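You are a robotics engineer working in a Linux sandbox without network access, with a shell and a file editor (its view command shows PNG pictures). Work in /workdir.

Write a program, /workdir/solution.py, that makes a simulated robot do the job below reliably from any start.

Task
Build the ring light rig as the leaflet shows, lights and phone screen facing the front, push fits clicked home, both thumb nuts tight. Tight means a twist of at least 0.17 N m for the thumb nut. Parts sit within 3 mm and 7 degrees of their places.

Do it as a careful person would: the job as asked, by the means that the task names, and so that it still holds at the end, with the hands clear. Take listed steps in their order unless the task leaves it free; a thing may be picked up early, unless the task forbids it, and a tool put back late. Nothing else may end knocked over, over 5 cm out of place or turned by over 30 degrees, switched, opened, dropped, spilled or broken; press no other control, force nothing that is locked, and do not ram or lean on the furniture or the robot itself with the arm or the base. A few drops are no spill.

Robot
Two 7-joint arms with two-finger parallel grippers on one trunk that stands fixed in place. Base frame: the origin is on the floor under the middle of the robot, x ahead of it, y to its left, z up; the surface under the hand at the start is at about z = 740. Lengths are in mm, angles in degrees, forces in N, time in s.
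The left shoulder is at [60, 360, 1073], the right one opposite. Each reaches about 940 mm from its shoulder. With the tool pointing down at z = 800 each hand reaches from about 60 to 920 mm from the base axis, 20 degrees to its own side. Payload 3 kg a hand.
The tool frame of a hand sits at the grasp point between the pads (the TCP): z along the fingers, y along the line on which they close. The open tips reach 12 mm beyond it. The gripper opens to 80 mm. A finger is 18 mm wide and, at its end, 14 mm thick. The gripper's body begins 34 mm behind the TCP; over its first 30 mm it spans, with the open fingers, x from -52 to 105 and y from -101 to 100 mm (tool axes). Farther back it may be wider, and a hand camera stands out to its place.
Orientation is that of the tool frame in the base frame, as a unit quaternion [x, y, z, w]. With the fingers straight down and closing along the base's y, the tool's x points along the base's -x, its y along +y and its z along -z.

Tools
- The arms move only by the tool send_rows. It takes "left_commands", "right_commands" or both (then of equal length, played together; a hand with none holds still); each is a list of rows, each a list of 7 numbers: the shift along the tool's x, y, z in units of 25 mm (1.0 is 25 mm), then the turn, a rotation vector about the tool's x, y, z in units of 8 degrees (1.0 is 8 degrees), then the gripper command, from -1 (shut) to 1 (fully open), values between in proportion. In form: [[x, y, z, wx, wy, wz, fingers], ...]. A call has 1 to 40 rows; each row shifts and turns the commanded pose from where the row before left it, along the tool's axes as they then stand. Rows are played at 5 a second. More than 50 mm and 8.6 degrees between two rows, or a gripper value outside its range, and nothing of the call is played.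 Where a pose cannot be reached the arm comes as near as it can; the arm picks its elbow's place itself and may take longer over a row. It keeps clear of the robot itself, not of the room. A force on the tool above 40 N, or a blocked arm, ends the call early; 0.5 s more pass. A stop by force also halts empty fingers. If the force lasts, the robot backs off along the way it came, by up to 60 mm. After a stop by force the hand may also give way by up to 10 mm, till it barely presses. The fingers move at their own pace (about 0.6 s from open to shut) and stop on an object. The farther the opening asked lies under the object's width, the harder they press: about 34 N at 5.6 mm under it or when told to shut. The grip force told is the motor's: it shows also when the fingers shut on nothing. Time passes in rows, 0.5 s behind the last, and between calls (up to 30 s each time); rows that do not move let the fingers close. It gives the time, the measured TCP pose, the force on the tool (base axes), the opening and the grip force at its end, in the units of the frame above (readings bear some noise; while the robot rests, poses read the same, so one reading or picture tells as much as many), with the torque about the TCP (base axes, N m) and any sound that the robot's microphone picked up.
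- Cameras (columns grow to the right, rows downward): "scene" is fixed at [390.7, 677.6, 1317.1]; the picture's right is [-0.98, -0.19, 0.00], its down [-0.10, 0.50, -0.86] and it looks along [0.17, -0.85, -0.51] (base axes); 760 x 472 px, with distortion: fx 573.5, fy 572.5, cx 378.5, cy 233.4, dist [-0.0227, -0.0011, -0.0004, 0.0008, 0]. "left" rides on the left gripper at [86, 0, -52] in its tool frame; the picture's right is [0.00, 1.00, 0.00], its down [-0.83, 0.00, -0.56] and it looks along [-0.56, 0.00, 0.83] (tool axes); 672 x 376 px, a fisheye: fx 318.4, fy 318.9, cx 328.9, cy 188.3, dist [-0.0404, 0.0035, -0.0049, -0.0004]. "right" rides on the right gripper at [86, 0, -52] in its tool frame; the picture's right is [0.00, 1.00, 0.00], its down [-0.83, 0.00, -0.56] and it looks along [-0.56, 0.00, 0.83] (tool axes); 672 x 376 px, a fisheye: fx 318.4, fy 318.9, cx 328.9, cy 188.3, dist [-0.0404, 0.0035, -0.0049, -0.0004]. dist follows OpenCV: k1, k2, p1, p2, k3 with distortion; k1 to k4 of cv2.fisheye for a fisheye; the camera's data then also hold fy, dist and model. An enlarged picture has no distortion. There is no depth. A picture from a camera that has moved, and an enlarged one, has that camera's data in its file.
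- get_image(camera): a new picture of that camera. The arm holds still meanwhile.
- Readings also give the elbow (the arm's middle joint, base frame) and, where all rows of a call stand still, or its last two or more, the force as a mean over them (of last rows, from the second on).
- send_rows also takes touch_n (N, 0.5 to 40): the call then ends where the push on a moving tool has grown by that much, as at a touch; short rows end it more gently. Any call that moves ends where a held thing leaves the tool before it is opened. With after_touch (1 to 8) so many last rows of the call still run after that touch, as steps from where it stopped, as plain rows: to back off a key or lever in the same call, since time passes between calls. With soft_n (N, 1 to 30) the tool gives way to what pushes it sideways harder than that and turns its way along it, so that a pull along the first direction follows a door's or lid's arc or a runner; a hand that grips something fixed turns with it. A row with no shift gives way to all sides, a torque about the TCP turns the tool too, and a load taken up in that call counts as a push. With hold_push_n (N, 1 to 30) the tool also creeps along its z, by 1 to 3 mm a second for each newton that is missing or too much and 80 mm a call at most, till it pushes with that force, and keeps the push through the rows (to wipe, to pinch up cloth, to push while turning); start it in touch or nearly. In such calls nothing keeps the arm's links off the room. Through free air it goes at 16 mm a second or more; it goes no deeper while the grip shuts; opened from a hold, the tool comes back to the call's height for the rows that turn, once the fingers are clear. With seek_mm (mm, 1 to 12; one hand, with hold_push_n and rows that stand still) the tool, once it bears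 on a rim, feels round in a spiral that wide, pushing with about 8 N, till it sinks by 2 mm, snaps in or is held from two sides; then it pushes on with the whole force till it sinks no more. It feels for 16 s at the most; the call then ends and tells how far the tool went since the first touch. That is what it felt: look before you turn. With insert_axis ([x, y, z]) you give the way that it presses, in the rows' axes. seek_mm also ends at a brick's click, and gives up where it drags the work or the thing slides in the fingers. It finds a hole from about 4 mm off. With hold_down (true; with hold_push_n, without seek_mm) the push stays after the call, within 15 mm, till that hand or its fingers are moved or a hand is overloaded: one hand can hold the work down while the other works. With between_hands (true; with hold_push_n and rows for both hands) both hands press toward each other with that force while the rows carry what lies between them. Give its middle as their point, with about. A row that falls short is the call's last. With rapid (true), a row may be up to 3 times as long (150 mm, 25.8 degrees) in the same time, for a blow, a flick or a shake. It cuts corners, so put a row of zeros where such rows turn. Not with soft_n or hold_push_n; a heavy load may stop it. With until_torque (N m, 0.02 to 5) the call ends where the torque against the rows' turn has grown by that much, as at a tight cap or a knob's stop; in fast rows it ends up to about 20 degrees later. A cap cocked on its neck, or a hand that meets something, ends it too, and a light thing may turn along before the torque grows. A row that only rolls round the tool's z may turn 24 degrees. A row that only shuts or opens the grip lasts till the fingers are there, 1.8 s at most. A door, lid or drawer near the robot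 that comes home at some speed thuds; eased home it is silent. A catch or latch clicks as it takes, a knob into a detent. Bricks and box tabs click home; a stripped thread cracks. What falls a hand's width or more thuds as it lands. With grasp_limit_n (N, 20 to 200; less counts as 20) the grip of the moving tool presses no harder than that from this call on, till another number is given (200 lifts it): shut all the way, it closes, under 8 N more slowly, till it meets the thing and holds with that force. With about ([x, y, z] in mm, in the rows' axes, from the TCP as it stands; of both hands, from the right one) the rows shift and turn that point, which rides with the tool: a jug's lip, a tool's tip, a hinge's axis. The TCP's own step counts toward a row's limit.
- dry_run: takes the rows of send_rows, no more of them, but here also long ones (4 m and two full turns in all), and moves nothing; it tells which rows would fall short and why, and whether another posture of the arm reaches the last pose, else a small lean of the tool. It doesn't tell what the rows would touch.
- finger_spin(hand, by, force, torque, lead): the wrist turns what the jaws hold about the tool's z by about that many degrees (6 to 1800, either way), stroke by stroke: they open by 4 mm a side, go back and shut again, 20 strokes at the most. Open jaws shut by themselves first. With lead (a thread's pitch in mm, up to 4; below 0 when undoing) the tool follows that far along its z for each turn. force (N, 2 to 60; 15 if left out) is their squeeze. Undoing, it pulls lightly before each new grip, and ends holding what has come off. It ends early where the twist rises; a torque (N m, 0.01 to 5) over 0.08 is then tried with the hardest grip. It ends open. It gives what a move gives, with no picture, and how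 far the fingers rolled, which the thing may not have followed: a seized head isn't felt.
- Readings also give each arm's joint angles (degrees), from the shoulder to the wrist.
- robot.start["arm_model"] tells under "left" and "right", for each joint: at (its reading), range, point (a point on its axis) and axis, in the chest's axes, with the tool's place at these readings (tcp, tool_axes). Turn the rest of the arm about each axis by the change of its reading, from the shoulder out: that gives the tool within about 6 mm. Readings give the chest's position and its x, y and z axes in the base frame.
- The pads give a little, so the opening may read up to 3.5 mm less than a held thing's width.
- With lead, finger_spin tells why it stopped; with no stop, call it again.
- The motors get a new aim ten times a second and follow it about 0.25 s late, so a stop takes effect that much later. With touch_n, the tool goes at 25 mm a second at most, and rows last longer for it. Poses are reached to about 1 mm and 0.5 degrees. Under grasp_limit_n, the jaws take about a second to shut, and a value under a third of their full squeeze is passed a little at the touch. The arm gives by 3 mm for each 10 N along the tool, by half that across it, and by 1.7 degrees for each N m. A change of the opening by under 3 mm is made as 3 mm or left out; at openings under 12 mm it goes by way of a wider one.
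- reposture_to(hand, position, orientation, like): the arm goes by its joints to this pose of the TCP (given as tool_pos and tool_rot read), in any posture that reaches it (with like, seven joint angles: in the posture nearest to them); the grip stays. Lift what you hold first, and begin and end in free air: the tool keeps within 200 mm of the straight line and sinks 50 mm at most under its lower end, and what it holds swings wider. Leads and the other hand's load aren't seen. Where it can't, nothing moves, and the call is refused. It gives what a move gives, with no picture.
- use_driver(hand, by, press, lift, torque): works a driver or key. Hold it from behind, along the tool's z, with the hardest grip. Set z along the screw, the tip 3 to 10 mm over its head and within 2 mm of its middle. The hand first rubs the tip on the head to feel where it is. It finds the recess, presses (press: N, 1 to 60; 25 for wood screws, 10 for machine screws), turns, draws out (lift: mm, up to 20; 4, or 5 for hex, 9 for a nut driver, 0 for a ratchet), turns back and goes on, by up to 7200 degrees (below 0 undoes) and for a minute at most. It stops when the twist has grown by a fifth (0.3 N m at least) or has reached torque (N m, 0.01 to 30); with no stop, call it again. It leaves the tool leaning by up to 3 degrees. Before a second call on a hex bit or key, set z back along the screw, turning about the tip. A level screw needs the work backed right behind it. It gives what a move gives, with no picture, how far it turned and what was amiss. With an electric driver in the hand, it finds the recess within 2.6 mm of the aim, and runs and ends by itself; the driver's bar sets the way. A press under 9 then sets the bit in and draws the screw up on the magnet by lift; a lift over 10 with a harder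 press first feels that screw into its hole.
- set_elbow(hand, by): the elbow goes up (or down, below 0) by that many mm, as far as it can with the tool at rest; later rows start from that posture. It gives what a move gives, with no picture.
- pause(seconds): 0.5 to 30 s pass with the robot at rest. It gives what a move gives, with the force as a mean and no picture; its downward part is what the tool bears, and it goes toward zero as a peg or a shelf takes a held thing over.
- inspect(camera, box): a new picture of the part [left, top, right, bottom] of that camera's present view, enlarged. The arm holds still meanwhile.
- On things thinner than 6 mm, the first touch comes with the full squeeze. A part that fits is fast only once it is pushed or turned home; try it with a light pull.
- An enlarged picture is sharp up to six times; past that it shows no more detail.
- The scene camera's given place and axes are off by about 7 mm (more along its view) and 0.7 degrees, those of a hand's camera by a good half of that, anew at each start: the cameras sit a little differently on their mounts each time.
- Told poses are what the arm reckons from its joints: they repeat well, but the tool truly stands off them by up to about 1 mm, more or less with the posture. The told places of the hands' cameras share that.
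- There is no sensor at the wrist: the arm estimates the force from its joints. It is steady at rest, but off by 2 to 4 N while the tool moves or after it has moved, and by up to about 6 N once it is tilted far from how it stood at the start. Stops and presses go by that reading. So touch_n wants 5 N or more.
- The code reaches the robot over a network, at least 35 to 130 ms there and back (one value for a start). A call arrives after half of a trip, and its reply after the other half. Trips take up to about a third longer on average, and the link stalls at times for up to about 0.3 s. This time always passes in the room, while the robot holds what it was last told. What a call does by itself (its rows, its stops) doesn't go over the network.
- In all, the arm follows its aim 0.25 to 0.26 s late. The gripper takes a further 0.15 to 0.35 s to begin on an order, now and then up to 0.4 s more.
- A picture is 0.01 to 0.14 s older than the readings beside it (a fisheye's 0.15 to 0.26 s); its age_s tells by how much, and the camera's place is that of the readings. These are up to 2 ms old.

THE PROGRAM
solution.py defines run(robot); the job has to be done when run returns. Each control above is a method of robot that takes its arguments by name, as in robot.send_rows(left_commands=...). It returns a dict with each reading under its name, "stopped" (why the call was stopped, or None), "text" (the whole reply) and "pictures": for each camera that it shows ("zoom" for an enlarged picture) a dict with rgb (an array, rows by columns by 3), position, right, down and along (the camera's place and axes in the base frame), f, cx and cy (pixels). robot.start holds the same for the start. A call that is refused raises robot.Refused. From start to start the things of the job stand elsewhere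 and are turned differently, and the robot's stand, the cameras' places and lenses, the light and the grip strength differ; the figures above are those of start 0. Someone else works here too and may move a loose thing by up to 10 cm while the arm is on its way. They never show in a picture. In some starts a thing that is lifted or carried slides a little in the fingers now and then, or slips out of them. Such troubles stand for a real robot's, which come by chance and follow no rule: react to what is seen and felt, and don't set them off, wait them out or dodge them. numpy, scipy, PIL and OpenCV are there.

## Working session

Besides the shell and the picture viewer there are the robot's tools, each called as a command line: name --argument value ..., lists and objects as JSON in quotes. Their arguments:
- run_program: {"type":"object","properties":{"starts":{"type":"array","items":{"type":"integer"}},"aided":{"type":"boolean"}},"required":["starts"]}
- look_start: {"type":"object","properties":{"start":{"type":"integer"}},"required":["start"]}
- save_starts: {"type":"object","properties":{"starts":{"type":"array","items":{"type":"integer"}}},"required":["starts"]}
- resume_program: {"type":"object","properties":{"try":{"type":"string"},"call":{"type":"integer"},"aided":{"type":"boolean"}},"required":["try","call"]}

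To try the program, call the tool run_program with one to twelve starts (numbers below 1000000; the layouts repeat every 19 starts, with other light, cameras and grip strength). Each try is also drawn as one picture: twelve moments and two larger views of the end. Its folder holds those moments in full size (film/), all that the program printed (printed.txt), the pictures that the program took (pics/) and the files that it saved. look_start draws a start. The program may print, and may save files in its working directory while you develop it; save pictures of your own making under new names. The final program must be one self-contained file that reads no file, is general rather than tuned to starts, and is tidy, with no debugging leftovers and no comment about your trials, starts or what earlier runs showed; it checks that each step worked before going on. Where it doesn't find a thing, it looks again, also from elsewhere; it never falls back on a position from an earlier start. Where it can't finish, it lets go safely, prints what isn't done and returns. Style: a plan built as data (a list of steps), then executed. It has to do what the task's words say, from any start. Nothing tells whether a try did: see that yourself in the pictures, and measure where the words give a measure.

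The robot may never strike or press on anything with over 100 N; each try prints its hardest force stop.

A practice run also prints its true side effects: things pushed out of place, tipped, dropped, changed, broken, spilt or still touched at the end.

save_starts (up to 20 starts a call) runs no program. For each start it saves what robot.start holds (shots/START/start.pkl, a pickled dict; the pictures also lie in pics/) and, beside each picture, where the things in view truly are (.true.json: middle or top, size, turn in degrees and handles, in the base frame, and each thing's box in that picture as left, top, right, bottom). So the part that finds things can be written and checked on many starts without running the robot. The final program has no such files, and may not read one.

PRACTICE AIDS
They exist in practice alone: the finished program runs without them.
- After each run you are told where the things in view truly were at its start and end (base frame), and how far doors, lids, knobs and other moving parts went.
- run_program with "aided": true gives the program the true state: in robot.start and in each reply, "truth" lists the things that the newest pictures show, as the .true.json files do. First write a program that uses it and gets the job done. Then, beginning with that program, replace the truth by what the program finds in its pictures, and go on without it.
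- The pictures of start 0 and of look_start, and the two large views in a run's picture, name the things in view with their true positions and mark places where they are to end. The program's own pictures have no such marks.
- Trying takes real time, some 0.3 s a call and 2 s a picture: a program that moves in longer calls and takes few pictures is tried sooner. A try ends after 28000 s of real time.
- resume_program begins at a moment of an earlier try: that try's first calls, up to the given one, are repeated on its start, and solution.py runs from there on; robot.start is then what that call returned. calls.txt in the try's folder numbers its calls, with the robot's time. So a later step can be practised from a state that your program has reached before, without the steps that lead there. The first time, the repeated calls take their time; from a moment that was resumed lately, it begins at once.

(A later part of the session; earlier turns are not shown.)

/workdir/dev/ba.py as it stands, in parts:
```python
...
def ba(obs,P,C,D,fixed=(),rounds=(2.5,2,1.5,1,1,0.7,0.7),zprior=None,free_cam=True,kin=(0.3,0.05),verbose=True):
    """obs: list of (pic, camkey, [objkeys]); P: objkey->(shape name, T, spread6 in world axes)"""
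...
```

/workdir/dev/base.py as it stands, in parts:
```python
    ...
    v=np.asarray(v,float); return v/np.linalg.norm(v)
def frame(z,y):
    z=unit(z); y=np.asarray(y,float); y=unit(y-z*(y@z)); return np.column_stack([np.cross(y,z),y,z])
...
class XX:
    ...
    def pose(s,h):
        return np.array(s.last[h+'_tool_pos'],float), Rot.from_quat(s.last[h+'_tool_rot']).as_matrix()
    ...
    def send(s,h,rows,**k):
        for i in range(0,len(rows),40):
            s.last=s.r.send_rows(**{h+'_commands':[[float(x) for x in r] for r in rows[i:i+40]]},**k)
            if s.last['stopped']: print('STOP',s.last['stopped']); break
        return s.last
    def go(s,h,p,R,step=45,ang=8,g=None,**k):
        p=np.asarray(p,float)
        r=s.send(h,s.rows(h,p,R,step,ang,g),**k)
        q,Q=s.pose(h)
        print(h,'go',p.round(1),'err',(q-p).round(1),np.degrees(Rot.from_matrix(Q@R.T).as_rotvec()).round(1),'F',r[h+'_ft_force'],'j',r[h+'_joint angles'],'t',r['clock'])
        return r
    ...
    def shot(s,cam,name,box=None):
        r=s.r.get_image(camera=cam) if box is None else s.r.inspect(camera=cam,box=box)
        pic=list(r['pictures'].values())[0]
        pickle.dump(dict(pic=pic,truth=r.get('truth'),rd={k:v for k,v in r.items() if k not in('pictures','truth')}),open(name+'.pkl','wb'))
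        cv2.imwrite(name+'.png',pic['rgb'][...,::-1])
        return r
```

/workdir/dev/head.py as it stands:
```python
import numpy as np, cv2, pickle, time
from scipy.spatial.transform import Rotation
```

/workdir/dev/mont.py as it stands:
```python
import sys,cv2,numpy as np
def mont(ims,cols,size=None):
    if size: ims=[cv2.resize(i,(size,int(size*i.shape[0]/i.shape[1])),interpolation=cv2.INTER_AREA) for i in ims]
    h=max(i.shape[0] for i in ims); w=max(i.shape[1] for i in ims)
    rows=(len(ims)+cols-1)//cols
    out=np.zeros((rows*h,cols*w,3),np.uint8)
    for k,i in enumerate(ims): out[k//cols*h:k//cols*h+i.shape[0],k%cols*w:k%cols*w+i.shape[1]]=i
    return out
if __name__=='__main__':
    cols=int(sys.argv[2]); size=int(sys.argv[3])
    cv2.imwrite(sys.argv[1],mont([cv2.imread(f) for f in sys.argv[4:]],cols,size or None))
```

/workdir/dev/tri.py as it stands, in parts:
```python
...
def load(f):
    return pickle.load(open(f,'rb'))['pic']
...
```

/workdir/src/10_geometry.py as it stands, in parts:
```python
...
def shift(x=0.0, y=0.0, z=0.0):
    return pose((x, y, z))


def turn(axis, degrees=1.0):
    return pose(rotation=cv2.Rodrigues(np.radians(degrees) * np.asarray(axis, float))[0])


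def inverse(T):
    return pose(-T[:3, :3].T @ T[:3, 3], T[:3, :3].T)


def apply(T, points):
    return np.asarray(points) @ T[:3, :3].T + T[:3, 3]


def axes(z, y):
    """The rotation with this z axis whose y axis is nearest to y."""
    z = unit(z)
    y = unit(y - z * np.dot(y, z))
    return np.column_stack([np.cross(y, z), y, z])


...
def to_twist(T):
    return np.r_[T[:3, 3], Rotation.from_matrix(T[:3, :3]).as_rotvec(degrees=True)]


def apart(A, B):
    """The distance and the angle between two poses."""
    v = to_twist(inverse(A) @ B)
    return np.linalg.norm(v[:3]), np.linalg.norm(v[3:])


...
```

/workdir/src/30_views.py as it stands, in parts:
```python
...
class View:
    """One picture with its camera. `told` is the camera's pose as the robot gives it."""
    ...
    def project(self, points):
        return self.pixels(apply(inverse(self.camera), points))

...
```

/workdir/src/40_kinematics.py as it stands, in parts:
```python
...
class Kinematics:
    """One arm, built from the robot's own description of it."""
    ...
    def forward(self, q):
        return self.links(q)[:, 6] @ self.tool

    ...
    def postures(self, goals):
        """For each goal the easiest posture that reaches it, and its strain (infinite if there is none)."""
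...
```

run_program --starts '[4]' --aided true

```text
start 4: the program ran to its end; ended at 37 s after 52 calls; force stops 0; side effects: none; picture: runs/005_start4/film.png
truly, at the start (base frame, mm): weighted base middle [790.0, -125.0, 761.0], turned -53.0 degrees; cross bar middle [862.0, 161.0, 756.0], turned 66.0 degrees; microphone holder middle [686.0, 77.0, 756.0], turned -5.0 degrees; fill light middle [646.0, 215.0, 766.0], turned -107.0 degrees; pink phone middle [892.0, -324.0, 823.0], turned -77.0 degrees; square column middle [726.0, -287.0, 802.0], turned -80.0 degrees; thumb nut middle [577.0, -108.0, 748.0], turned -80.0 degrees; thumb nut middle [627.0, -257.0, 748.0], turned 15.0 degrees; microphone middle [568.0, 155.0, 751.0], turned 36.0 degrees; foam windshield middle [582.0, 48.0, 758.0], turned -155.0 degrees; ring light middle [837.0, -510.0, 752.0], turned -80.0 degrees; phone cradle middle [563.0, -478.0, 753.0], turned -108.0 degrees
truly, at the end (base frame, mm): weighted base middle [790.0, -125.0, 761.0], turned -53.0 degrees; cross bar middle [862.0, 161.0, 756.0], turned 66.0 degrees; microphone holder middle [686.0, 77.0, 756.0], turned -5.0 degrees; fill light middle [646.0, 215.0, 766.0], turned -107.0 degrees; pink phone middle [892.0, -324.0, 823.0], turned -77.0 degrees; square column middle [726.0, -287.0, 802.0], turned -80.0 degrees; thumb nut middle [577.0, -108.0, 748.0], turned -80.0 degrees; thumb nut middle [627.0, -257.0, 748.0], turned 15.0 degrees; microphone middle [568.0, 155.0, 751.0], turned 36.0 degrees; foam windshield middle [582.0, 48.0, 758.0], turned -155.0 degrees; ring light middle [837.0, -510.0, 752.0], turned -80.0 degrees; phone cradle middle [563.0, -478.0, 753.0], turned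 -108.0 degrees; phone rest middle [892.0, -324.0, 755.0], turned -77.0 degrees
rep right dq 55.0 t 2.9 err [1.78 0.32] qerr [-33.  -27.8   1.5   7.9   2.3  18.  -36.5] None
clock: 2.9
left_tool_pos: [505.6, 187.5, 1085.9]
left_tool_rot: [0.0, 1.0, 0.0, 0.0]
left_ft_force: [-0.1, 1.2, 0.3]
left_moment: [-0.08, -0.01, 0.03]
left_grip_width: 79.9
left_finger_force: 0.0
left_joint angles: [13.8, -12.7, 7.0, 130.4, 1.7, 62.2, 19.8]
left_elbow: [68.0, 348.0, 1398.9]
right_tool_pos: [550.2, -121.7, 1000.5]
right_tool_rot: [0.002, 1.0, 0.0, -0.002]
right_ft_force: [-0.5, -0.6, -0.9]
right_moment: [0.11, 0.14, -0.03]
right_grip_width: 79.9
right_finger_force: 0.1
right_joint angles: [12.3, 4.4, 13.8, 124.2, -1.3, 51.7, 27.0]
right_elbow: [157.1, -318.7, 1382.0]
chest position: [0.0, 0.1, 1072.9]
chest axes: [[1.0, 0.0, 0.0], [0.0, 1.0, 0.0], [0.0, 0.0, 1.0]]
rep left dq 65.0 t 3.8 err [0.61 0.07] qerr [ 55.  -19.1 -41.9  18.6  59.    4.8 -64.7] None
rep right dq 36.0 t 1.5 err [0.42 0.34] qerr [-32.9 -27.7   1.6   7.9   2.3  17.9 -36.2] None
rep right dq 72.0 t 3.1 err [0.28 0.4 ] qerr [  9.2  -5.4  17.2  14.1  -2.   -3.3 -17.5] None
rep right dq 17.0 t 3.4 err [0.62 0.11] qerr [-53.1  35.8  90.1  10.6 -50.2  14.3 -74.9] None
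rep right dq 90.0 t 3.9 err [0.14 0.14] qerr [15.7 -5.6 10.5 14.1 -1.1 -3.4 27. ] None
rep right dq 27.0 t 2.0 err [0.5  0.23] qerr [ 14.   -5.5  12.3  14.1  -1.4  -3.4 -18. ] None
39.9 0.0 26.9
0.0 29.6 29.0
[[ -6.94167949  48.84174558  77.93540606 104.89189036 -15.59033223
   35.94272951  76.64674707]] [ True]
rep right dq 140.0 t 3.3 err [0.67 0.23] qerr [ -9.  -43.2 -35.3  19.6  10.6  15.2 -47. ] None
right go [ 550. -150. 1000.] err [-0.3  0.8  0.7] [0.1 0.5 0.1] F [1.3, 0.7, -0.3] j [-17.8, 3.1, 41.3, 126.6, -2.3, 51.4, 24.8] t 35.4
right go [ 550. -180. 1000.] err [ 0.3 -0.5 -0.5] [ 0.2 -0.3  0.1] F [1.0, -0.2, -0.3] j [-19.4, 0.5, 39.6, 129.4, -0.4, 49.8, 20.3] t 36.1
right go [ 550. -210. 1000.] err [-0.6  0.7  0.7] [-0.2  0.   0. ] F [-0.3, 0.8, -0.2] j [-20.7, -1.3, 37.8, 131.0, 0.9, 50.1, 16.4] t 36.9
right hand would fall short: row 2 (row 2: the arm is stretched; short by 275.0 mm and 0.0 degrees; no clear posture reaches the last pose from here)
```

```bash
cd /workdir; R=$(ls -d runs/* | tail -1); cat $R/printed.txt; ls $R
```

```text
rep right dq 55.0 t 2.9 err [1.78 0.32] qerr [-33.  -27.8   1.5   7.9   2.3  18.  -36.5] None
clock: 2.9
left_tool_pos: [505.6, 187.5, 1085.9]
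left_tool_rot: [0.0, 1.0, 0.0, 0.0]
left_ft_force: [-0.1, 1.2, 0.3]
left_moment: [-0.08, -0.01, 0.03]
left_grip_width: 79.9
left_finger_force: 0.0
left_joint angles: [13.8, -12.7, 7.0, 130.4, 1.7, 62.2, 19.8]
left_elbow: [68.0, 348.0, 1398.9]
right_tool_pos: [550.2, -121.7, 1000.5]
right_tool_rot: [0.002, 1.0, 0.0, -0.002]
right_ft_force: [-0.5, -0.6, -0.9]
right_moment: [0.11, 0.14, -0.03]
right_grip_width: 79.9
right_finger_force: 0.1
right_joint angles: [12.3, 4.4, 13.8, 124.2, -1.3, 51.7, 27.0]
right_elbow: [157.1, -318.7, 1382.0]
chest position: [0.0, 0.1, 1072.9]
chest axes: [[1.0, 0.0, 0.0], [0.0, 1.0, 0.0], [0.0, 0.0, 1.0]]
rep left dq 65.0 t 3.8 err [0.61 0.07] qerr [ 55.  -19.1 -41.9  18.6  59.    4.8 -64.7] None
rep right dq 36.0 t 1.5 err [0.42 0.34] qerr [-32.9 -27.7   1.6   7.9   2.3  17.9 -36.2] None
rep right dq 72.0 t 3.1 err [0.28 0.4 ] qerr [  9.2  -5.4  17.2  14.1  -2.   -3.3 -17.5] None
rep right dq 17.0 t 3.4 err [0.62 0.11] qerr [-53.1  35.8  90.1  10.6 -50.2  14.3 -74.9] None
rep right dq 90.0 t 3.9 err [0.14 0.14] qerr [15.7 -5.6 10.5 14.1 -1.1 -3.4 27. ] None
rep right dq 27.0 t 2.0 err [0.5  0.23] qerr [ 14.   -5.5  12.3  14.1  -1.4  -3.4 -18. ] None
39.9 0.0 26.9
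0.0 29.6 29.0
[[ -6.94167949  48.84174558  77.93540606 104.89189036 -15.59033223
   35.94272951  76.64674707]] [ True]
rep right dq 140.0 t 3.3 err [0.67 0.23] qerr [ -9.  -43.2 -35.3  19.6  10.6  15.2 -47. ] None
right go [ 550. -150. 1000.] err [-0.3  0.8  0.7] [0.1 0.5 0.1] F [1.3, 0.7, -0.3] j [-17.8, 3.1, 41.3, 126.6, -2.3, 51.4, 24.8] t 35.4
right go [ 550. -180. 1000.] err [ 0.3 -0.5 -0.5] [ 0.2 -0.3  0.1] F [1.0, -0.2, -0.3] j [-19.4, 0.5, 39.6, 129.4, -0.4, 49.8, 20.3] t 36.1
right go [ 550. -210. 1000.] err [-0.6  0.7  0.7] [-0.2  0.   0. ] F [-0.3, 0.8, -0.2] j [-20.7, -1.3, 37.8, 131.0, 0.9, 50.1, 16.4] t 36.9
right hand would fall short: row 2 (row 2: the arm is stretched; short by 275.0 mm and 0.0 degrees; no clear posture reaches the last pose from here)
armpic.pkl
armpic.png
calls.txt
film
film.png
grip0.pkl
grip0.png
grip0_pose.pkl
grip180.pkl
grip180.png
grip180_pose.pkl
grip45.pkl
grip45.png
grip45_pose.pkl
grip90.pkl
grip90.png
grip90_pose.pkl
gripg-1.pkl
gripg-1.png
gripg0.pkl
gripg0.png
gripw0.pkl
gripw0.png
gripw180.pkl
gripw180.png
gripw45.pkl
gripw45.png
gripw90.pkl
gripw90.png
gripz0.pkl
gripz0.png
gripz180.pkl
gripz180.png
gripz45.pkl
gripz45.png
gripz90.pkl
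gripz90.png
own-1.pkl
own-1.png
own0.pkl
own0.png
own1.pkl
own1.png
ownA.pkl
ownA.png
ownB.pkl
ownB.png
ownleft1.pkl
ownleft1.png
pics
printed.txt
sc_cross_bar_1.pkl
sc_cross_bar_1.png
sc_fill_light_3.pkl
sc_fill_light_3.png
sc_foam_windshield_9.pkl
sc_foam_windshield_9.png
sc_microphone_8.pkl
sc_microphone_8.png
sc_microphone_holder_2.pkl
sc_microphone_holder_2.png
sc_phone_cradle_11.pkl
sc_phone_cradle_11.png
sc_pink_phone_4.pkl
sc_pink_phone_4.png
sc_ring_light_10.pkl
sc_ring_light_10.png
sc_square_column_5.pkl
sc_square_column_5.png
sc_thumb_nut_6.pkl
sc_thumb_nut_6.png
sc_thumb_nut_7.pkl
sc_thumb_nut_7.png
sc_weighted_base_0.pkl
sc_weighted_base_0.png
solution.py
```

```bash
cd /workdir/dev; cat > k2.py <<'EOF'
from dims import *
exec(open('/workdir/src/40_kinematics.py').read())
for s in (0,1,2,4):
    st=pickle.load(open(f'../shots/{s}/start.pkl','rb'))
    K=Kinematics(st,'right'); print(K.forward([12.3, 4.4, 13.8, 124.2, -1.3, 51.7, 27.0])[0,:3,3], K.at, st['right_joint angles'], st['arm_model']['right']['tcp'], st['right_tool_pos'])
print(st['arm_model']['right'])
print(K.postures([pose((550,-120,1000),axes(-Z,Y))]))
EOF
python3 k2.py; cd ../runs/005_start4;  python3 ../../dev/mont.py ../../dev/m1.png 3 0 grip0.png grip90.png grip180.png gripz0.png gripz90.png gripg-1.png
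```

```text
[ 550.28712713 -121.42848217 1000.29530368] [  0.55 -31.4    3.39 154.15   2.1   57.2    2.33] [0.5, -31.4, 3.4, 154.1, 2.1, 57.2, 2.3] [420.7, -334.6, -32.9] [420.7, -334.7, 1040.2]
[ 550.1590921  -121.6013304  1000.58137699] [-4.0200e+00 -7.7700e+00  7.8000e-01  1.2653e+02  1.2000e-01  6.1250e+01
 -3.3100e+00] [-4.0, -7.8, 0.8, 126.5, 0.1, 61.2, -3.3] [562.5, -388.3, 4.8] [562.4, -388.3, 1077.8]
[ 550.22969091 -121.49872168 1000.46294493] [ -9.36 -23.07   1.61 147.78   0.77  55.29  -8.3 ] [-9.4, -23.1, 1.6, 147.8, 0.8, 55.3, -8.3] [459.1, -414.0, -34.8] [458.9, -413.9, 1038.1]
[ 550.27081864 -121.4175118  1000.26885896] [  4.39  -9.61   4.43 127.71   0.84  61.88   8.38] [4.4, -9.6, 4.4, 127.7, 0.8, 61.9, 8.4] [548.2, -282.6, 10.0] [548.2, -282.6, 1083.1]
{'at': [4.39, -9.61, 4.43, 127.71, 0.84, 61.88, 8.38], 'range': [[-164.0, 164.0], [-99.0, 99.0], [-164.0, 164.0], [6.0, 174.0], [-164.0, 164.0], [-33.0, 179.0], [-209.0, 119.0]], 'point': [[60.0, -360.0, 0.0], [60.0, -360.0, 0.0], [7.4, -364.0, 311.6], [87.8, -351.5, 325.3], [461.1, -295.4, 217.0], [461.1, -295.4, 217.0], [548.2, -282.6, 110.0]], 'axis': [[0.0, 0.0, 1.0], [-0.0765, 0.9971, 0.0], [-0.1664, -0.0128, 0.986], [-0.1522, 0.9883, -0.0129], [0.8726, 0.1282, -0.4714], [-0.1454, 0.9894, 0.0], [0.0, 0.0, -1.0]], 'slides': [False, False, False, False, False, False, False], 'tcp': [548.2, -282.6, 10.0], 'tool_axes': [[-1.0, 0.0003, 0.0], [0.0003, 1.0, 0.0], [0.0, 0.0, -1.0]]}
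(array([[ 20.80335401,   4.3019268 ,   5.34783105, 124.27369495,
         -0.50996162,  51.4497639 ,  26.45512709]]), array([0.00448403]))
```

View /workdir/dev/m1.png

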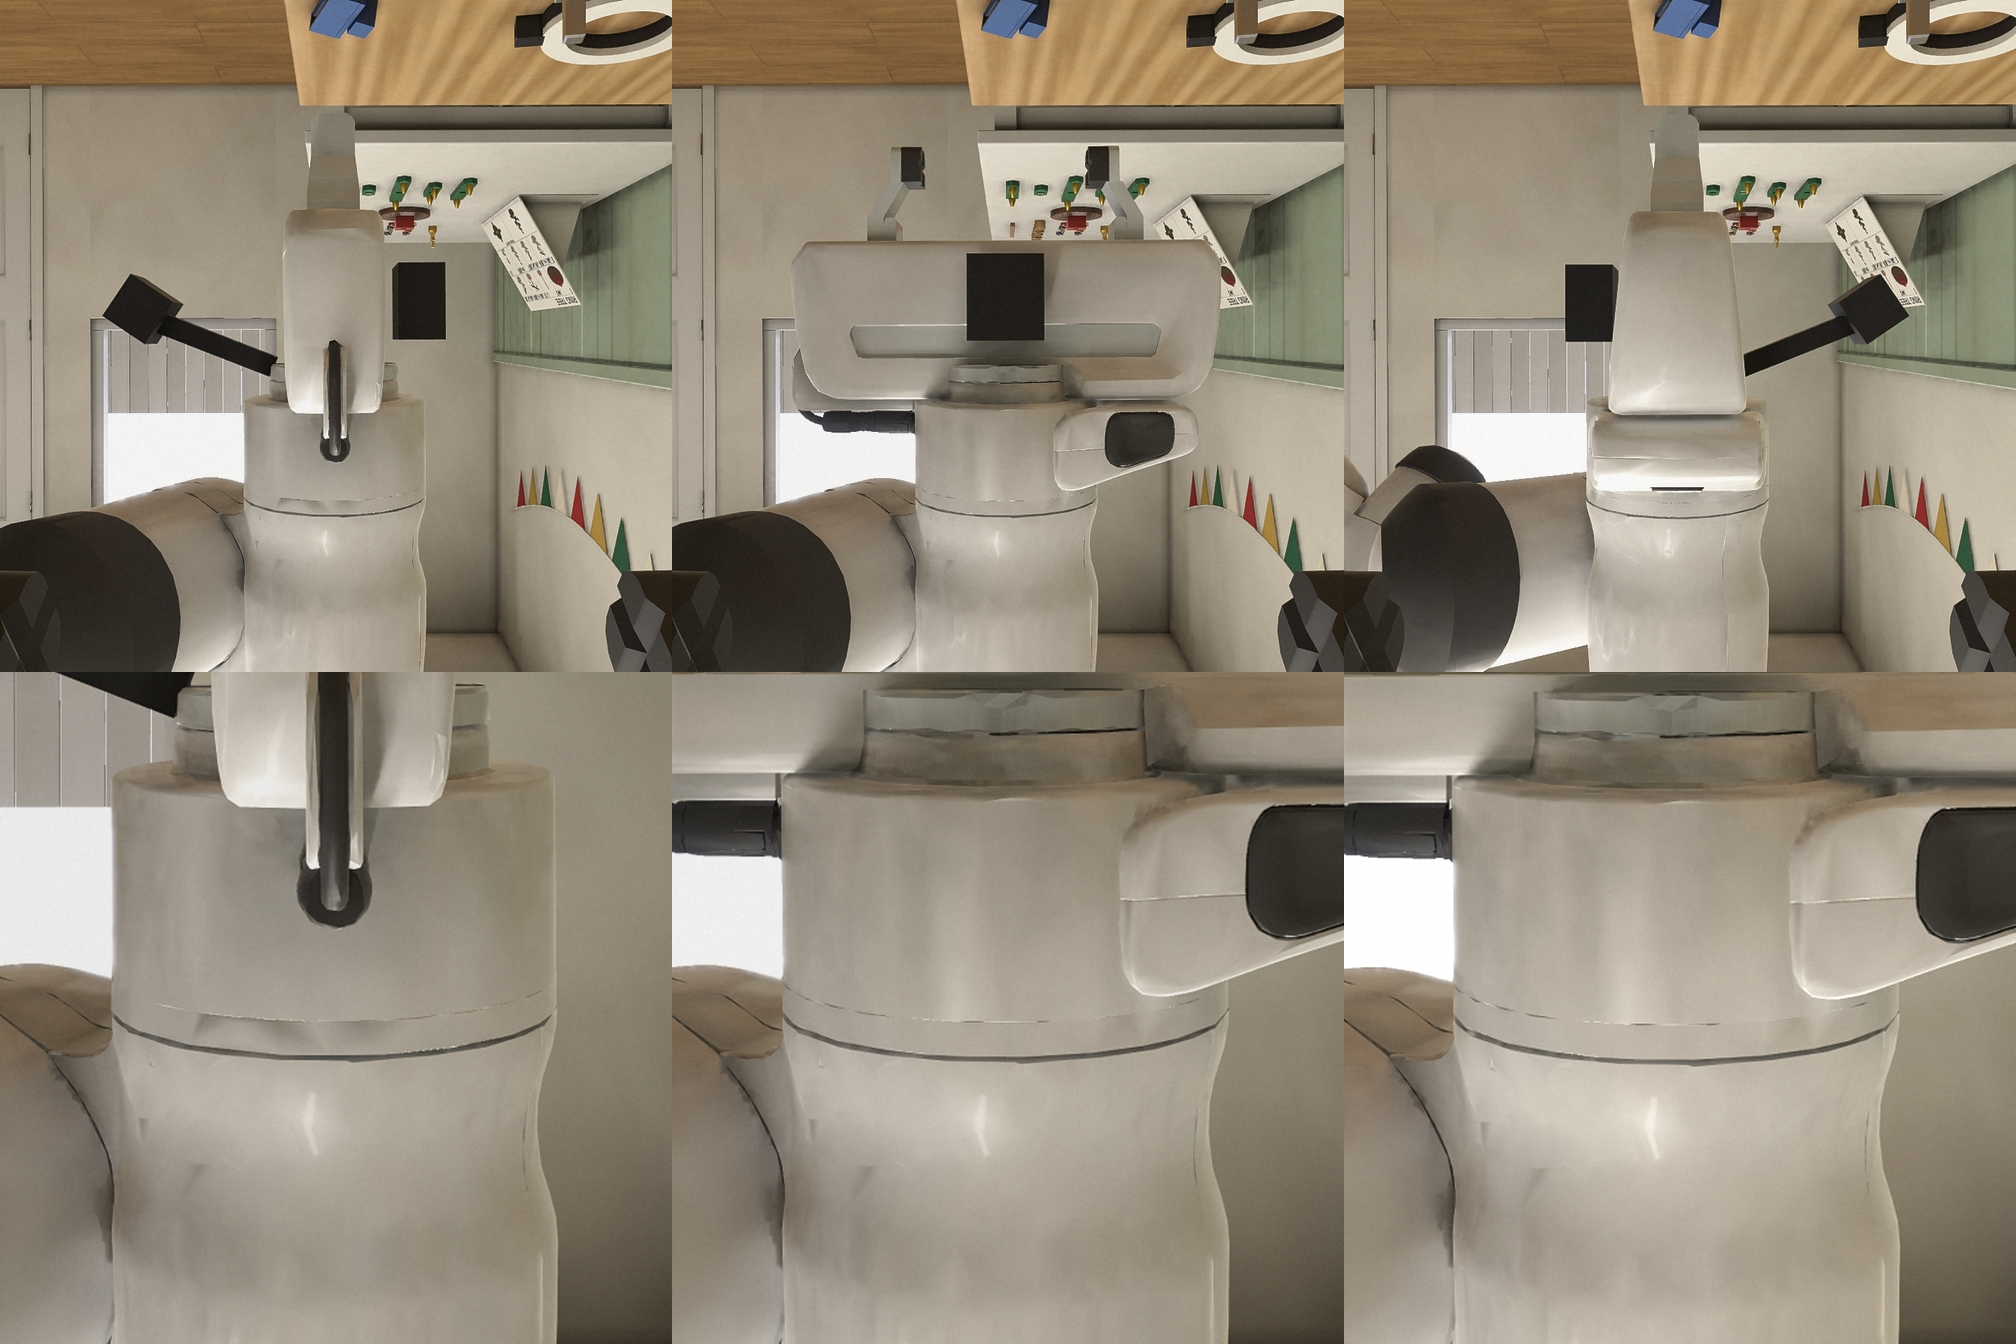

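```bash
cd /workdir/dev; sed -i '/^def unit(v):/,+1d' base.py; sed -i 's/^def frame(z,y):/from numpy import linalg\ndef frame(z,y):/' base.py; cat > g1.py <<'EOF'
from dims import *
from mont import mont
R='../runs/005_start4/'
ims=[]
for a,(u,v) in [(0,(0,2)),(90,(1,2))]:
    p=pickle.load(open(R+f'grip{a}.pkl','rb'))['pic']; T=pose(*pickle.load(open(R+f'grip{a}_pose.pkl','rb'))); vw=View(p)
    s=0.3; xs=np.arange(-130,130,s); zs=np.arange(-200,30,s)
    G=np.zeros((len(zs),len(xs),3)); G[...,u]=xs; G[...,v]=zs[:,None]
    px=vw.project(apply(T,G)).astype(np.float32); im=cv2.remap(vw.rgb[...,::-1].copy(),px[...,0],px[...,1],cv2.INTER_CUBIC)
    o=im.copy()
    for x in range(-130,130,10): cv2.line(o,(int((x+130)/s),0),(int((x+130)/s),999),(0,0,255) if x%50==0 else (255,0,0),1)
    for z in range(-200,30,10): cv2.line(o,(0,int((z+200)/s)),(999,int((z+200)/s)),(0,0,255) if z%50==0 else (255,0,0),1)
    ims.append(cv2.addWeighted(im,.7,o,.3,0))
cv2.imwrite('m1.png',mont(ims,2))
EOF
python3 g1.py; cd ../runs/005_start4; python3 ../../dev/mont.py ../../dev/m2.png 3 600 own1.png own0.png own-1.png ownleft1.png ownA.png ownB.png;  python3 ../../dev/mont.py ../../dev/m3.png 3 640 sc_*.png
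```

```text
(no output)
```

View /workdir/dev/m1.png

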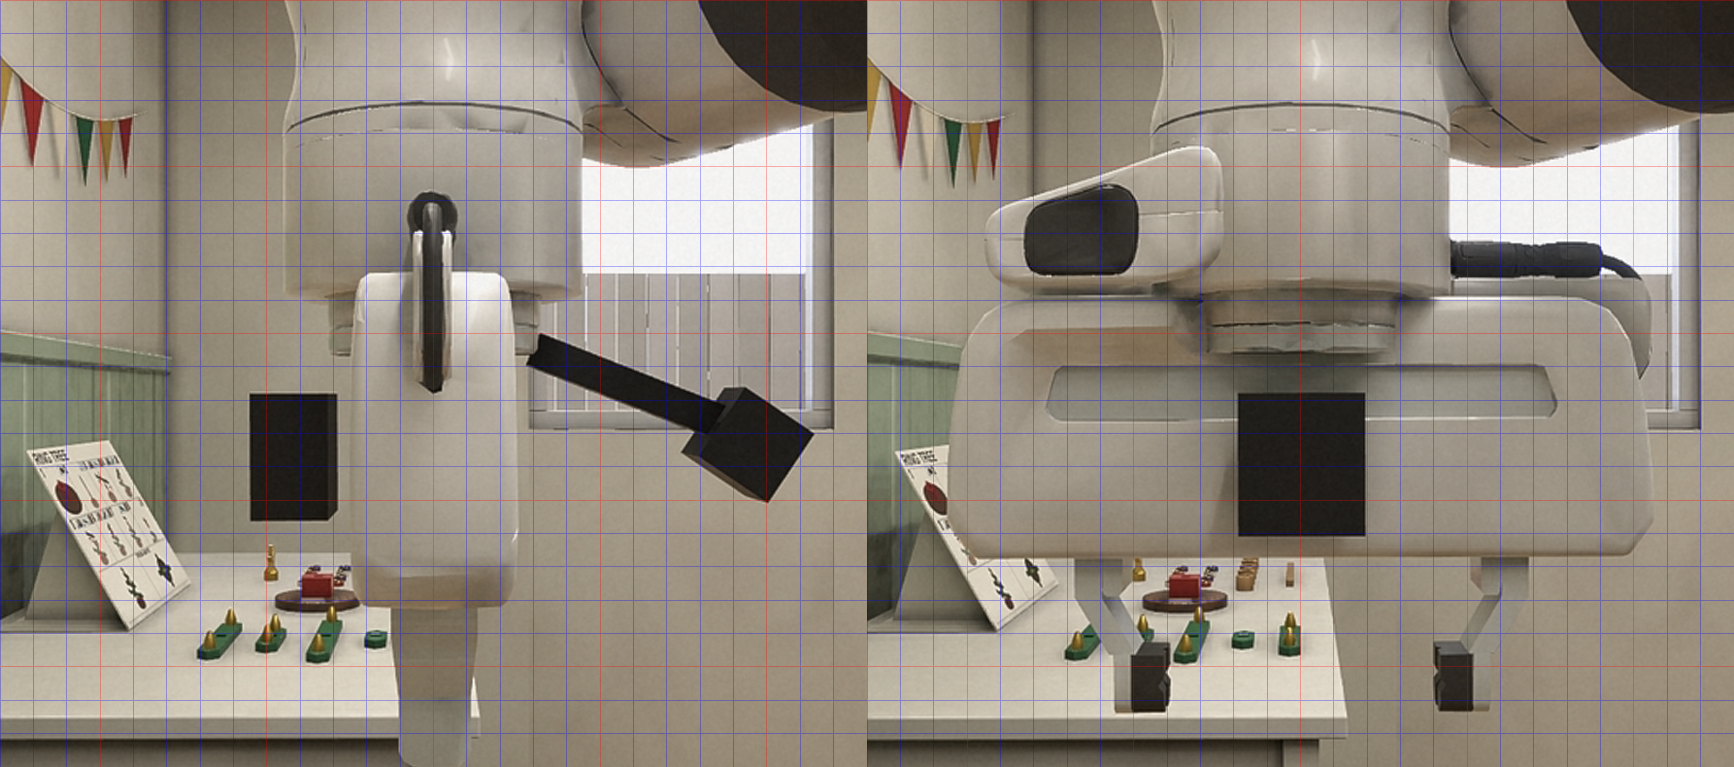

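View /workdir/dev/m2.png

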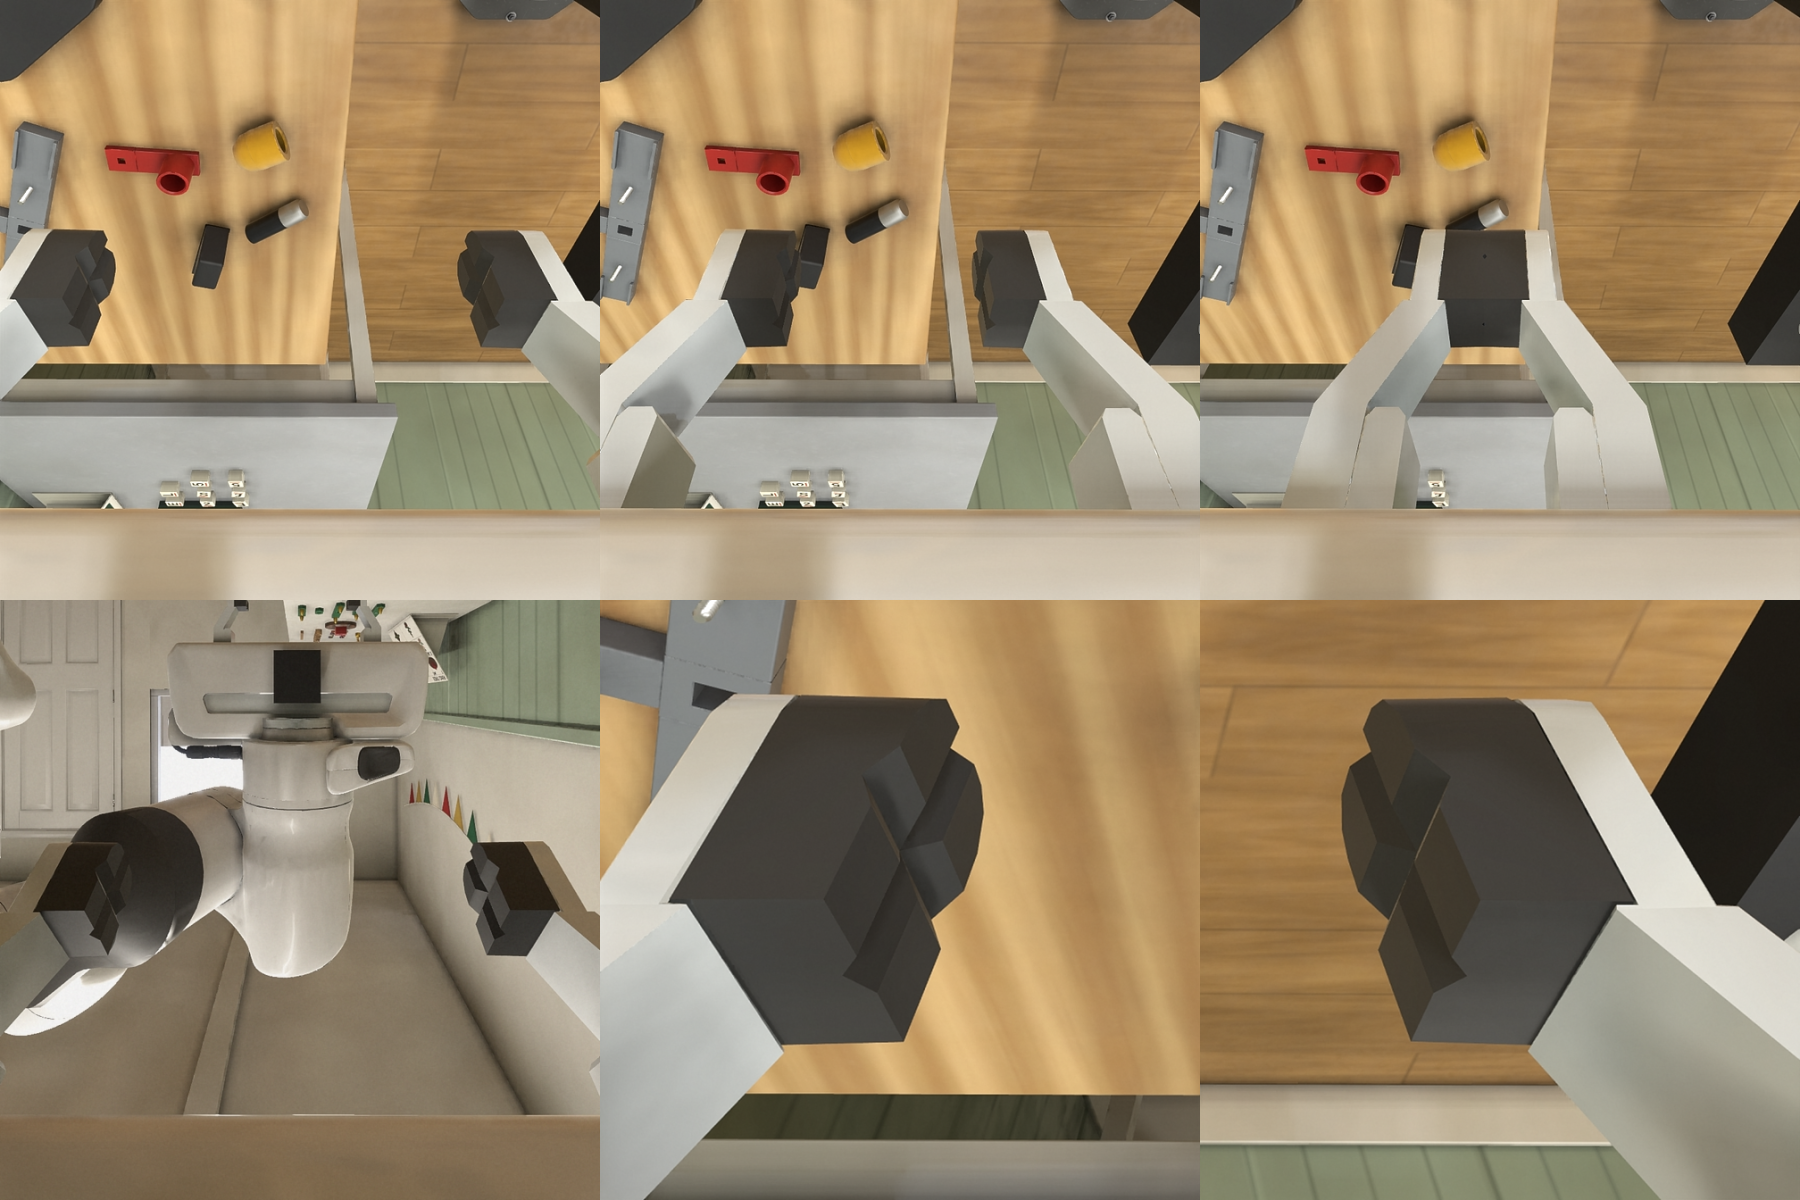

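View /workdir/dev/m3.png

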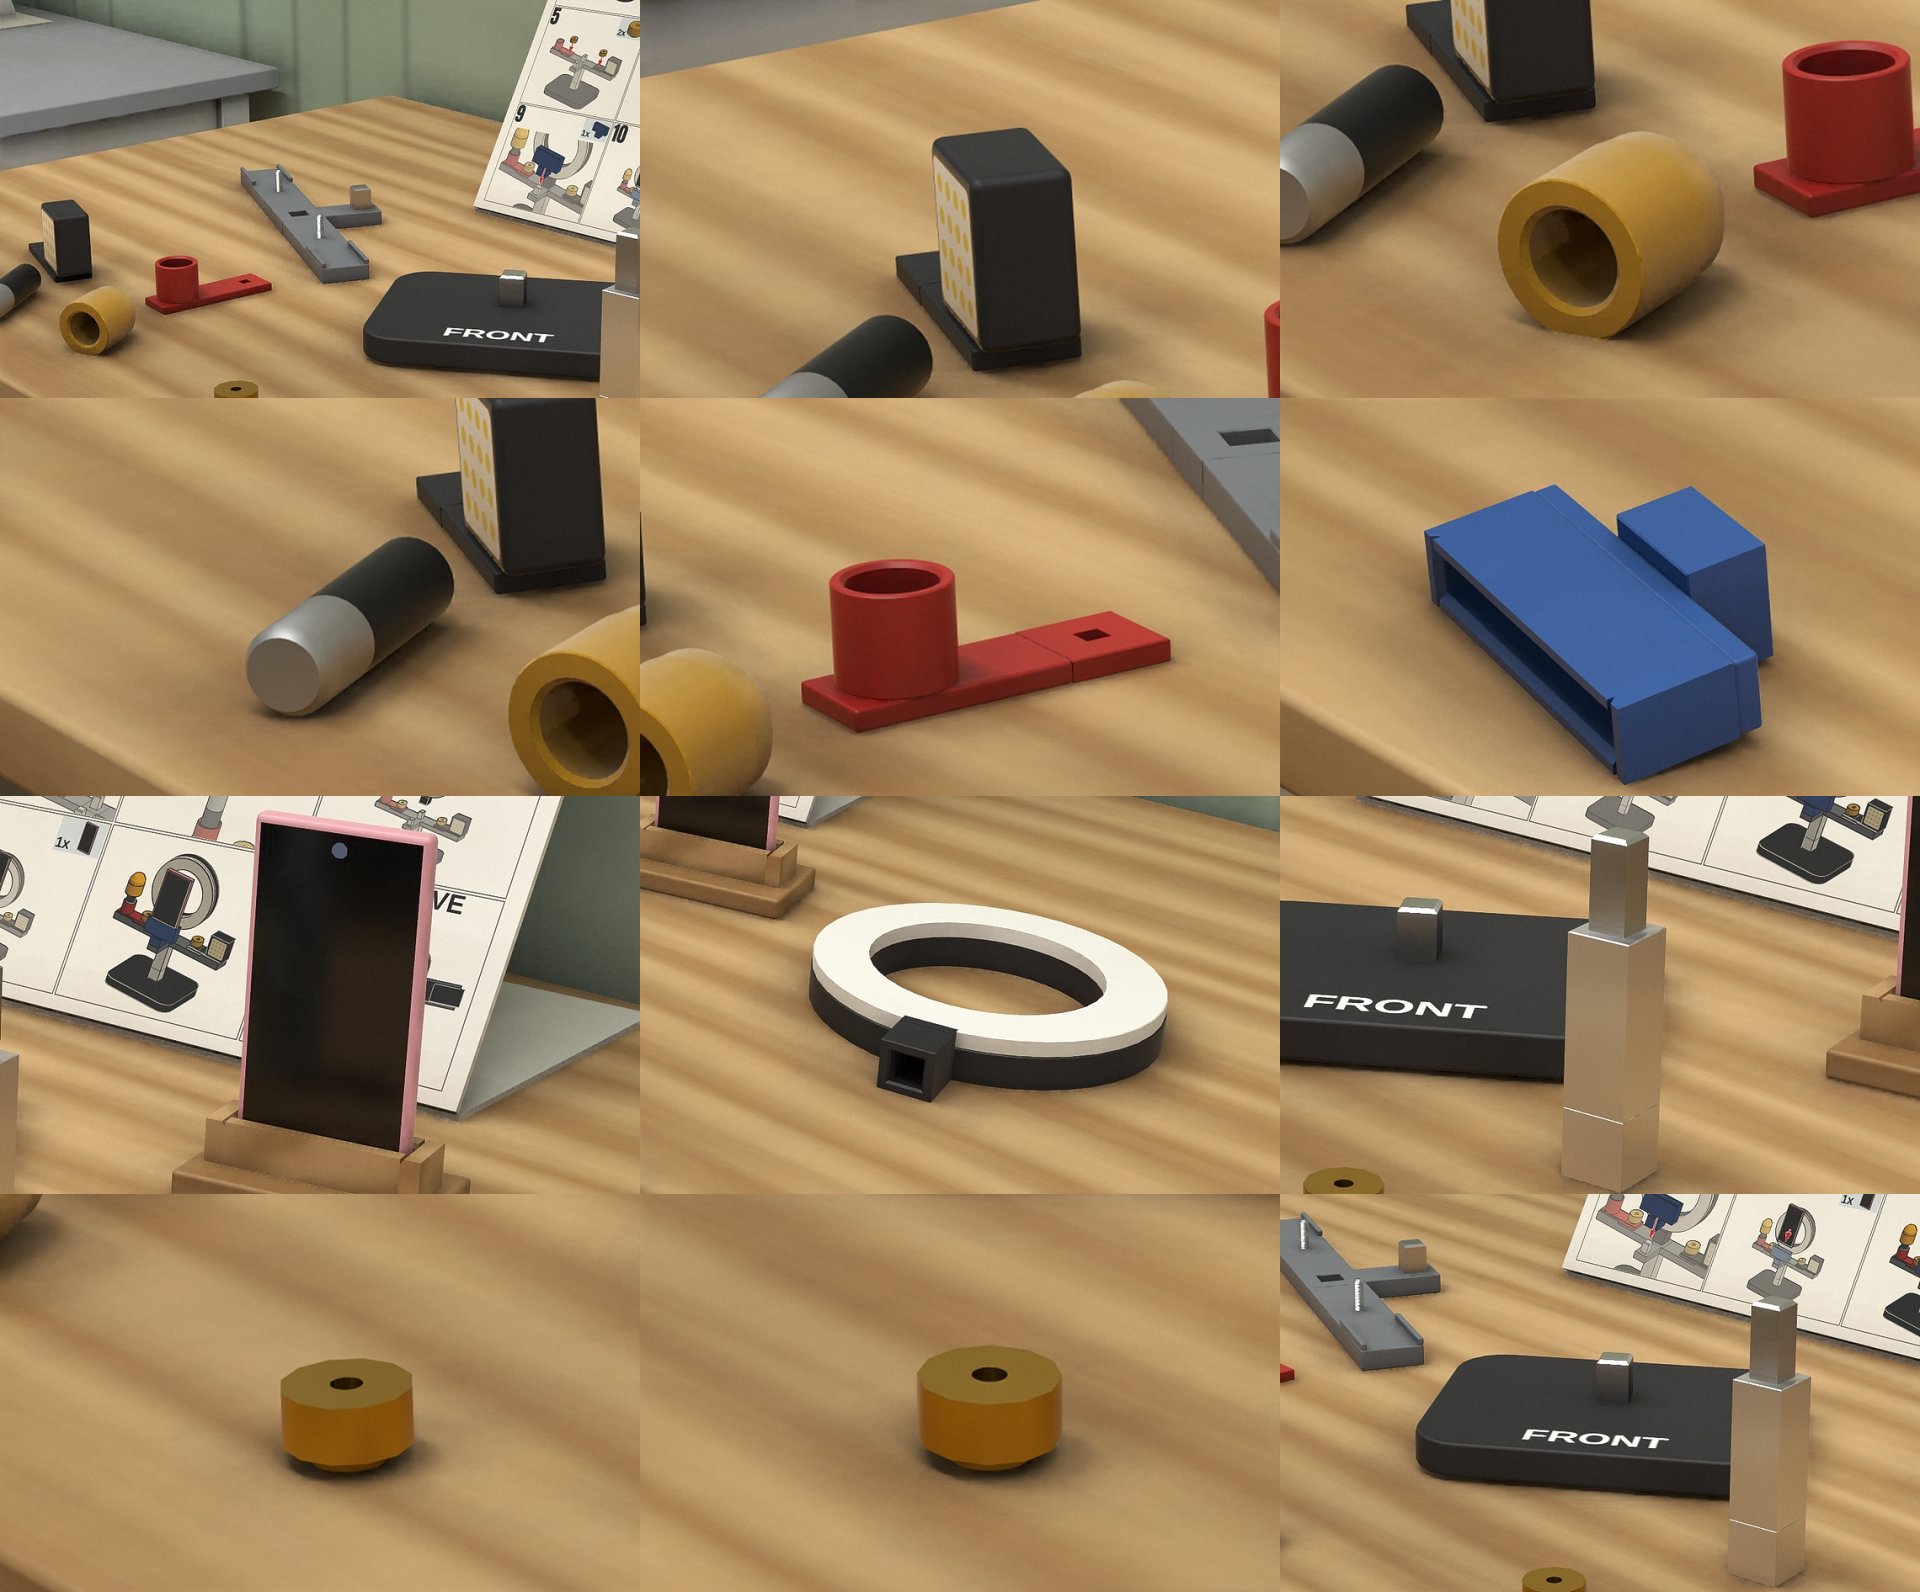

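```bash
cd /workdir
cat >> dev/base.py <<'EOF'
    def setup(s):
        s.K={h:Kinematics(s.r.start,h) for h in('left','right')}
    def T(s,h): return pose(*s.pose(h))
    def rep(s,h,T,q=None):
        if q is None: q=s.K[h].postures([T])[0][0]
        t0=s.last['clock']; q0=np.array(s.last[h+'_joint angles'])
        try: s.last=s.r.reposture_to(hand=h,position=T[:3,3].tolist(),orientation=Rotation.from_matrix(T[:3,:3]).as_quat().tolist(),like=q.tolist())
        except s.r.Refused as e: print('REFUSED',e); return
        print('rep',h,'dq',np.abs(q-q0).max().round(),'t',round(s.last['clock']-t0,1),'err',np.round(apart(T,s.T(h)),2),'qerr',(np.array(s.last[h+'_joint angles'])-q).round(1),s.last['stopped'])
    def to(s,h,T,**k): return s.go(h,T[:3,3],T[:3,:3],**k)
    def show(s,h,tag):
        r=s.last
        extra=[l for l in r['text'].split('\n') if not l.startswith(('left_','right_','chest','clock')) and 'joints allow' not in l]
        print(tag,'t',r['clock'],r[h+'_tool_pos'],'F',r[h+'_ft_force'],'M',r[h+'_moment'],'w',r[h+'_grip_width'],r[h+'_finger_force'],'stopped',r['stopped'],extra,[k for k in r if not k.startswith(('left','right','chest')) and k not in('clock','text','stopped','pictures','truth')])
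    def grip(s,h,w,**k):
        s.g[h]=w/40-1; s.send(h,[[0]*6+[s.g[h]]],**k); s.show(h,'grip')
    def truth(s,name):
        r=s.r.get_image(camera='scene'); print([t for t in r['truth'] if t['name']==name])
EOF
cat > dev/e4.py <<'EOF'
def run(robot):
    x=XX(robot); x.setup(); h='right'
    B=pose((674,-246,740))@turn(Z,179)@shift(0,10,0)
    def G(p,a): return pose(p,axes(-Z,turn(Z,a)[:3,1]))
    def best(P,g,Tg):
        c=[g,g@turn(Z,180)]
        k=[x.K[h].postures([P@a,Tg@a])[1].sum() for a in c]; return c[int(np.argmin(k))]
    def pick(P,g,w):
        x.rep(h,shift(z=150)@P@g); x.grip(h,w); x.to(h,shift(z=20)@P@g); x.to(h,P@g,step=10); x.grip(h,0); x.to(h,shift(z=200)@P@g,step=30); x.show(h,'lifted')
    def put(Tg,g,depth,name,w,n=25,tag=''):
        x.rep(h,shift(z=depth+70)@Tg@g); x.to(h,shift(z=depth+4)@Tg@g,step=20)
        x.last=robot.pause(seconds=0.5); x.show(h,'hover'); x.shot(h,'hover_'+name.replace(' ','_')+tag,[200,140,460,290])
        x.send(h,[[0]*6+[-1]]*5,hold_push_n=n,seek_mm=4); x.show(h,'seek'); print('  rel',to_twist(inverse(Tg)@x.T(h)@inverse(g)).round(1))
        x.last=robot.pause(seconds=0.5); x.show(h,'after'); print('  rel',to_twist(inverse(Tg)@x.T(h)@inverse(g)).round(1))
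    def leave(name,w):
        x.grip(h,w); x.to(h,shift(z=100)@x.T(h),step=25); x.truth(name)
    x.rep('left',G((400,400,1100),0))
    P=pose((478,-417,740))@turn(Z,-86); Tg=B@shift(z=18)@turn(Z,90); g=best(P,G((0,0,104),0),Tg)
    pick(P,g,40); put(Tg,g,24,'square column',40); leave('square column',40)
    P=pose((687,94,740))@turn(Z,106)@shift(0,24,0); Tg=B@shift(z=108); g=best(P,G((27,0,13.5),0),Tg)
    pick(P,g,60); put(Tg,g,34,'cross bar',60); leave('cross bar',60)
    P=pose((564,-358,740))@turn(Z,-7)@shift(30,0,0); Tg=B@shift(-70,0,120); g=best(P,G((-56,0,26),0),Tg)
    pick(P,g,55); put(Tg,g,19,'microphone holder',50,n=8); leave('microphone holder',50)
    P=pose((516,88,740))@turn(Z,-154)@shift(-33.5,0,0); Tg=B@shift(70,0,120); g=best(P,G((50,0,36),0),Tg)
    pick(P,g,55); put(Tg,g,19,'fill light',50,n=8); leave('fill light',50)
    for p,sx in [((428,-228,740),70),((539,-226,740),-70)]:
        P=pose(p); Tg=B@shift(sx,0,126); g=G((0,0,17),0)
        pick(P,g,50); Tg=pose(Tg[:3,3]); put(Tg,g,13,'thumb nut',50,n=5,tag=str(sx))
        for i in range(6):
            x.last=robot.finger_spin(hand=h,by=1800,lead=1.0,torque=0.22); x.show(h,'spin'); print('  rel',to_twist(inverse(Tg)@x.T(h)@inverse(g)).round(1)); x.truth('thumb nut')
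            if 'twist' in x.last['text']: break
        leave('thumb nut',40)
EOF
cat dev/head.py src/10_geometry.py src/30_views.py src/40_kinematics.py dev/base.py dev/e4.py > solution.py
```

```text
(no output)
```

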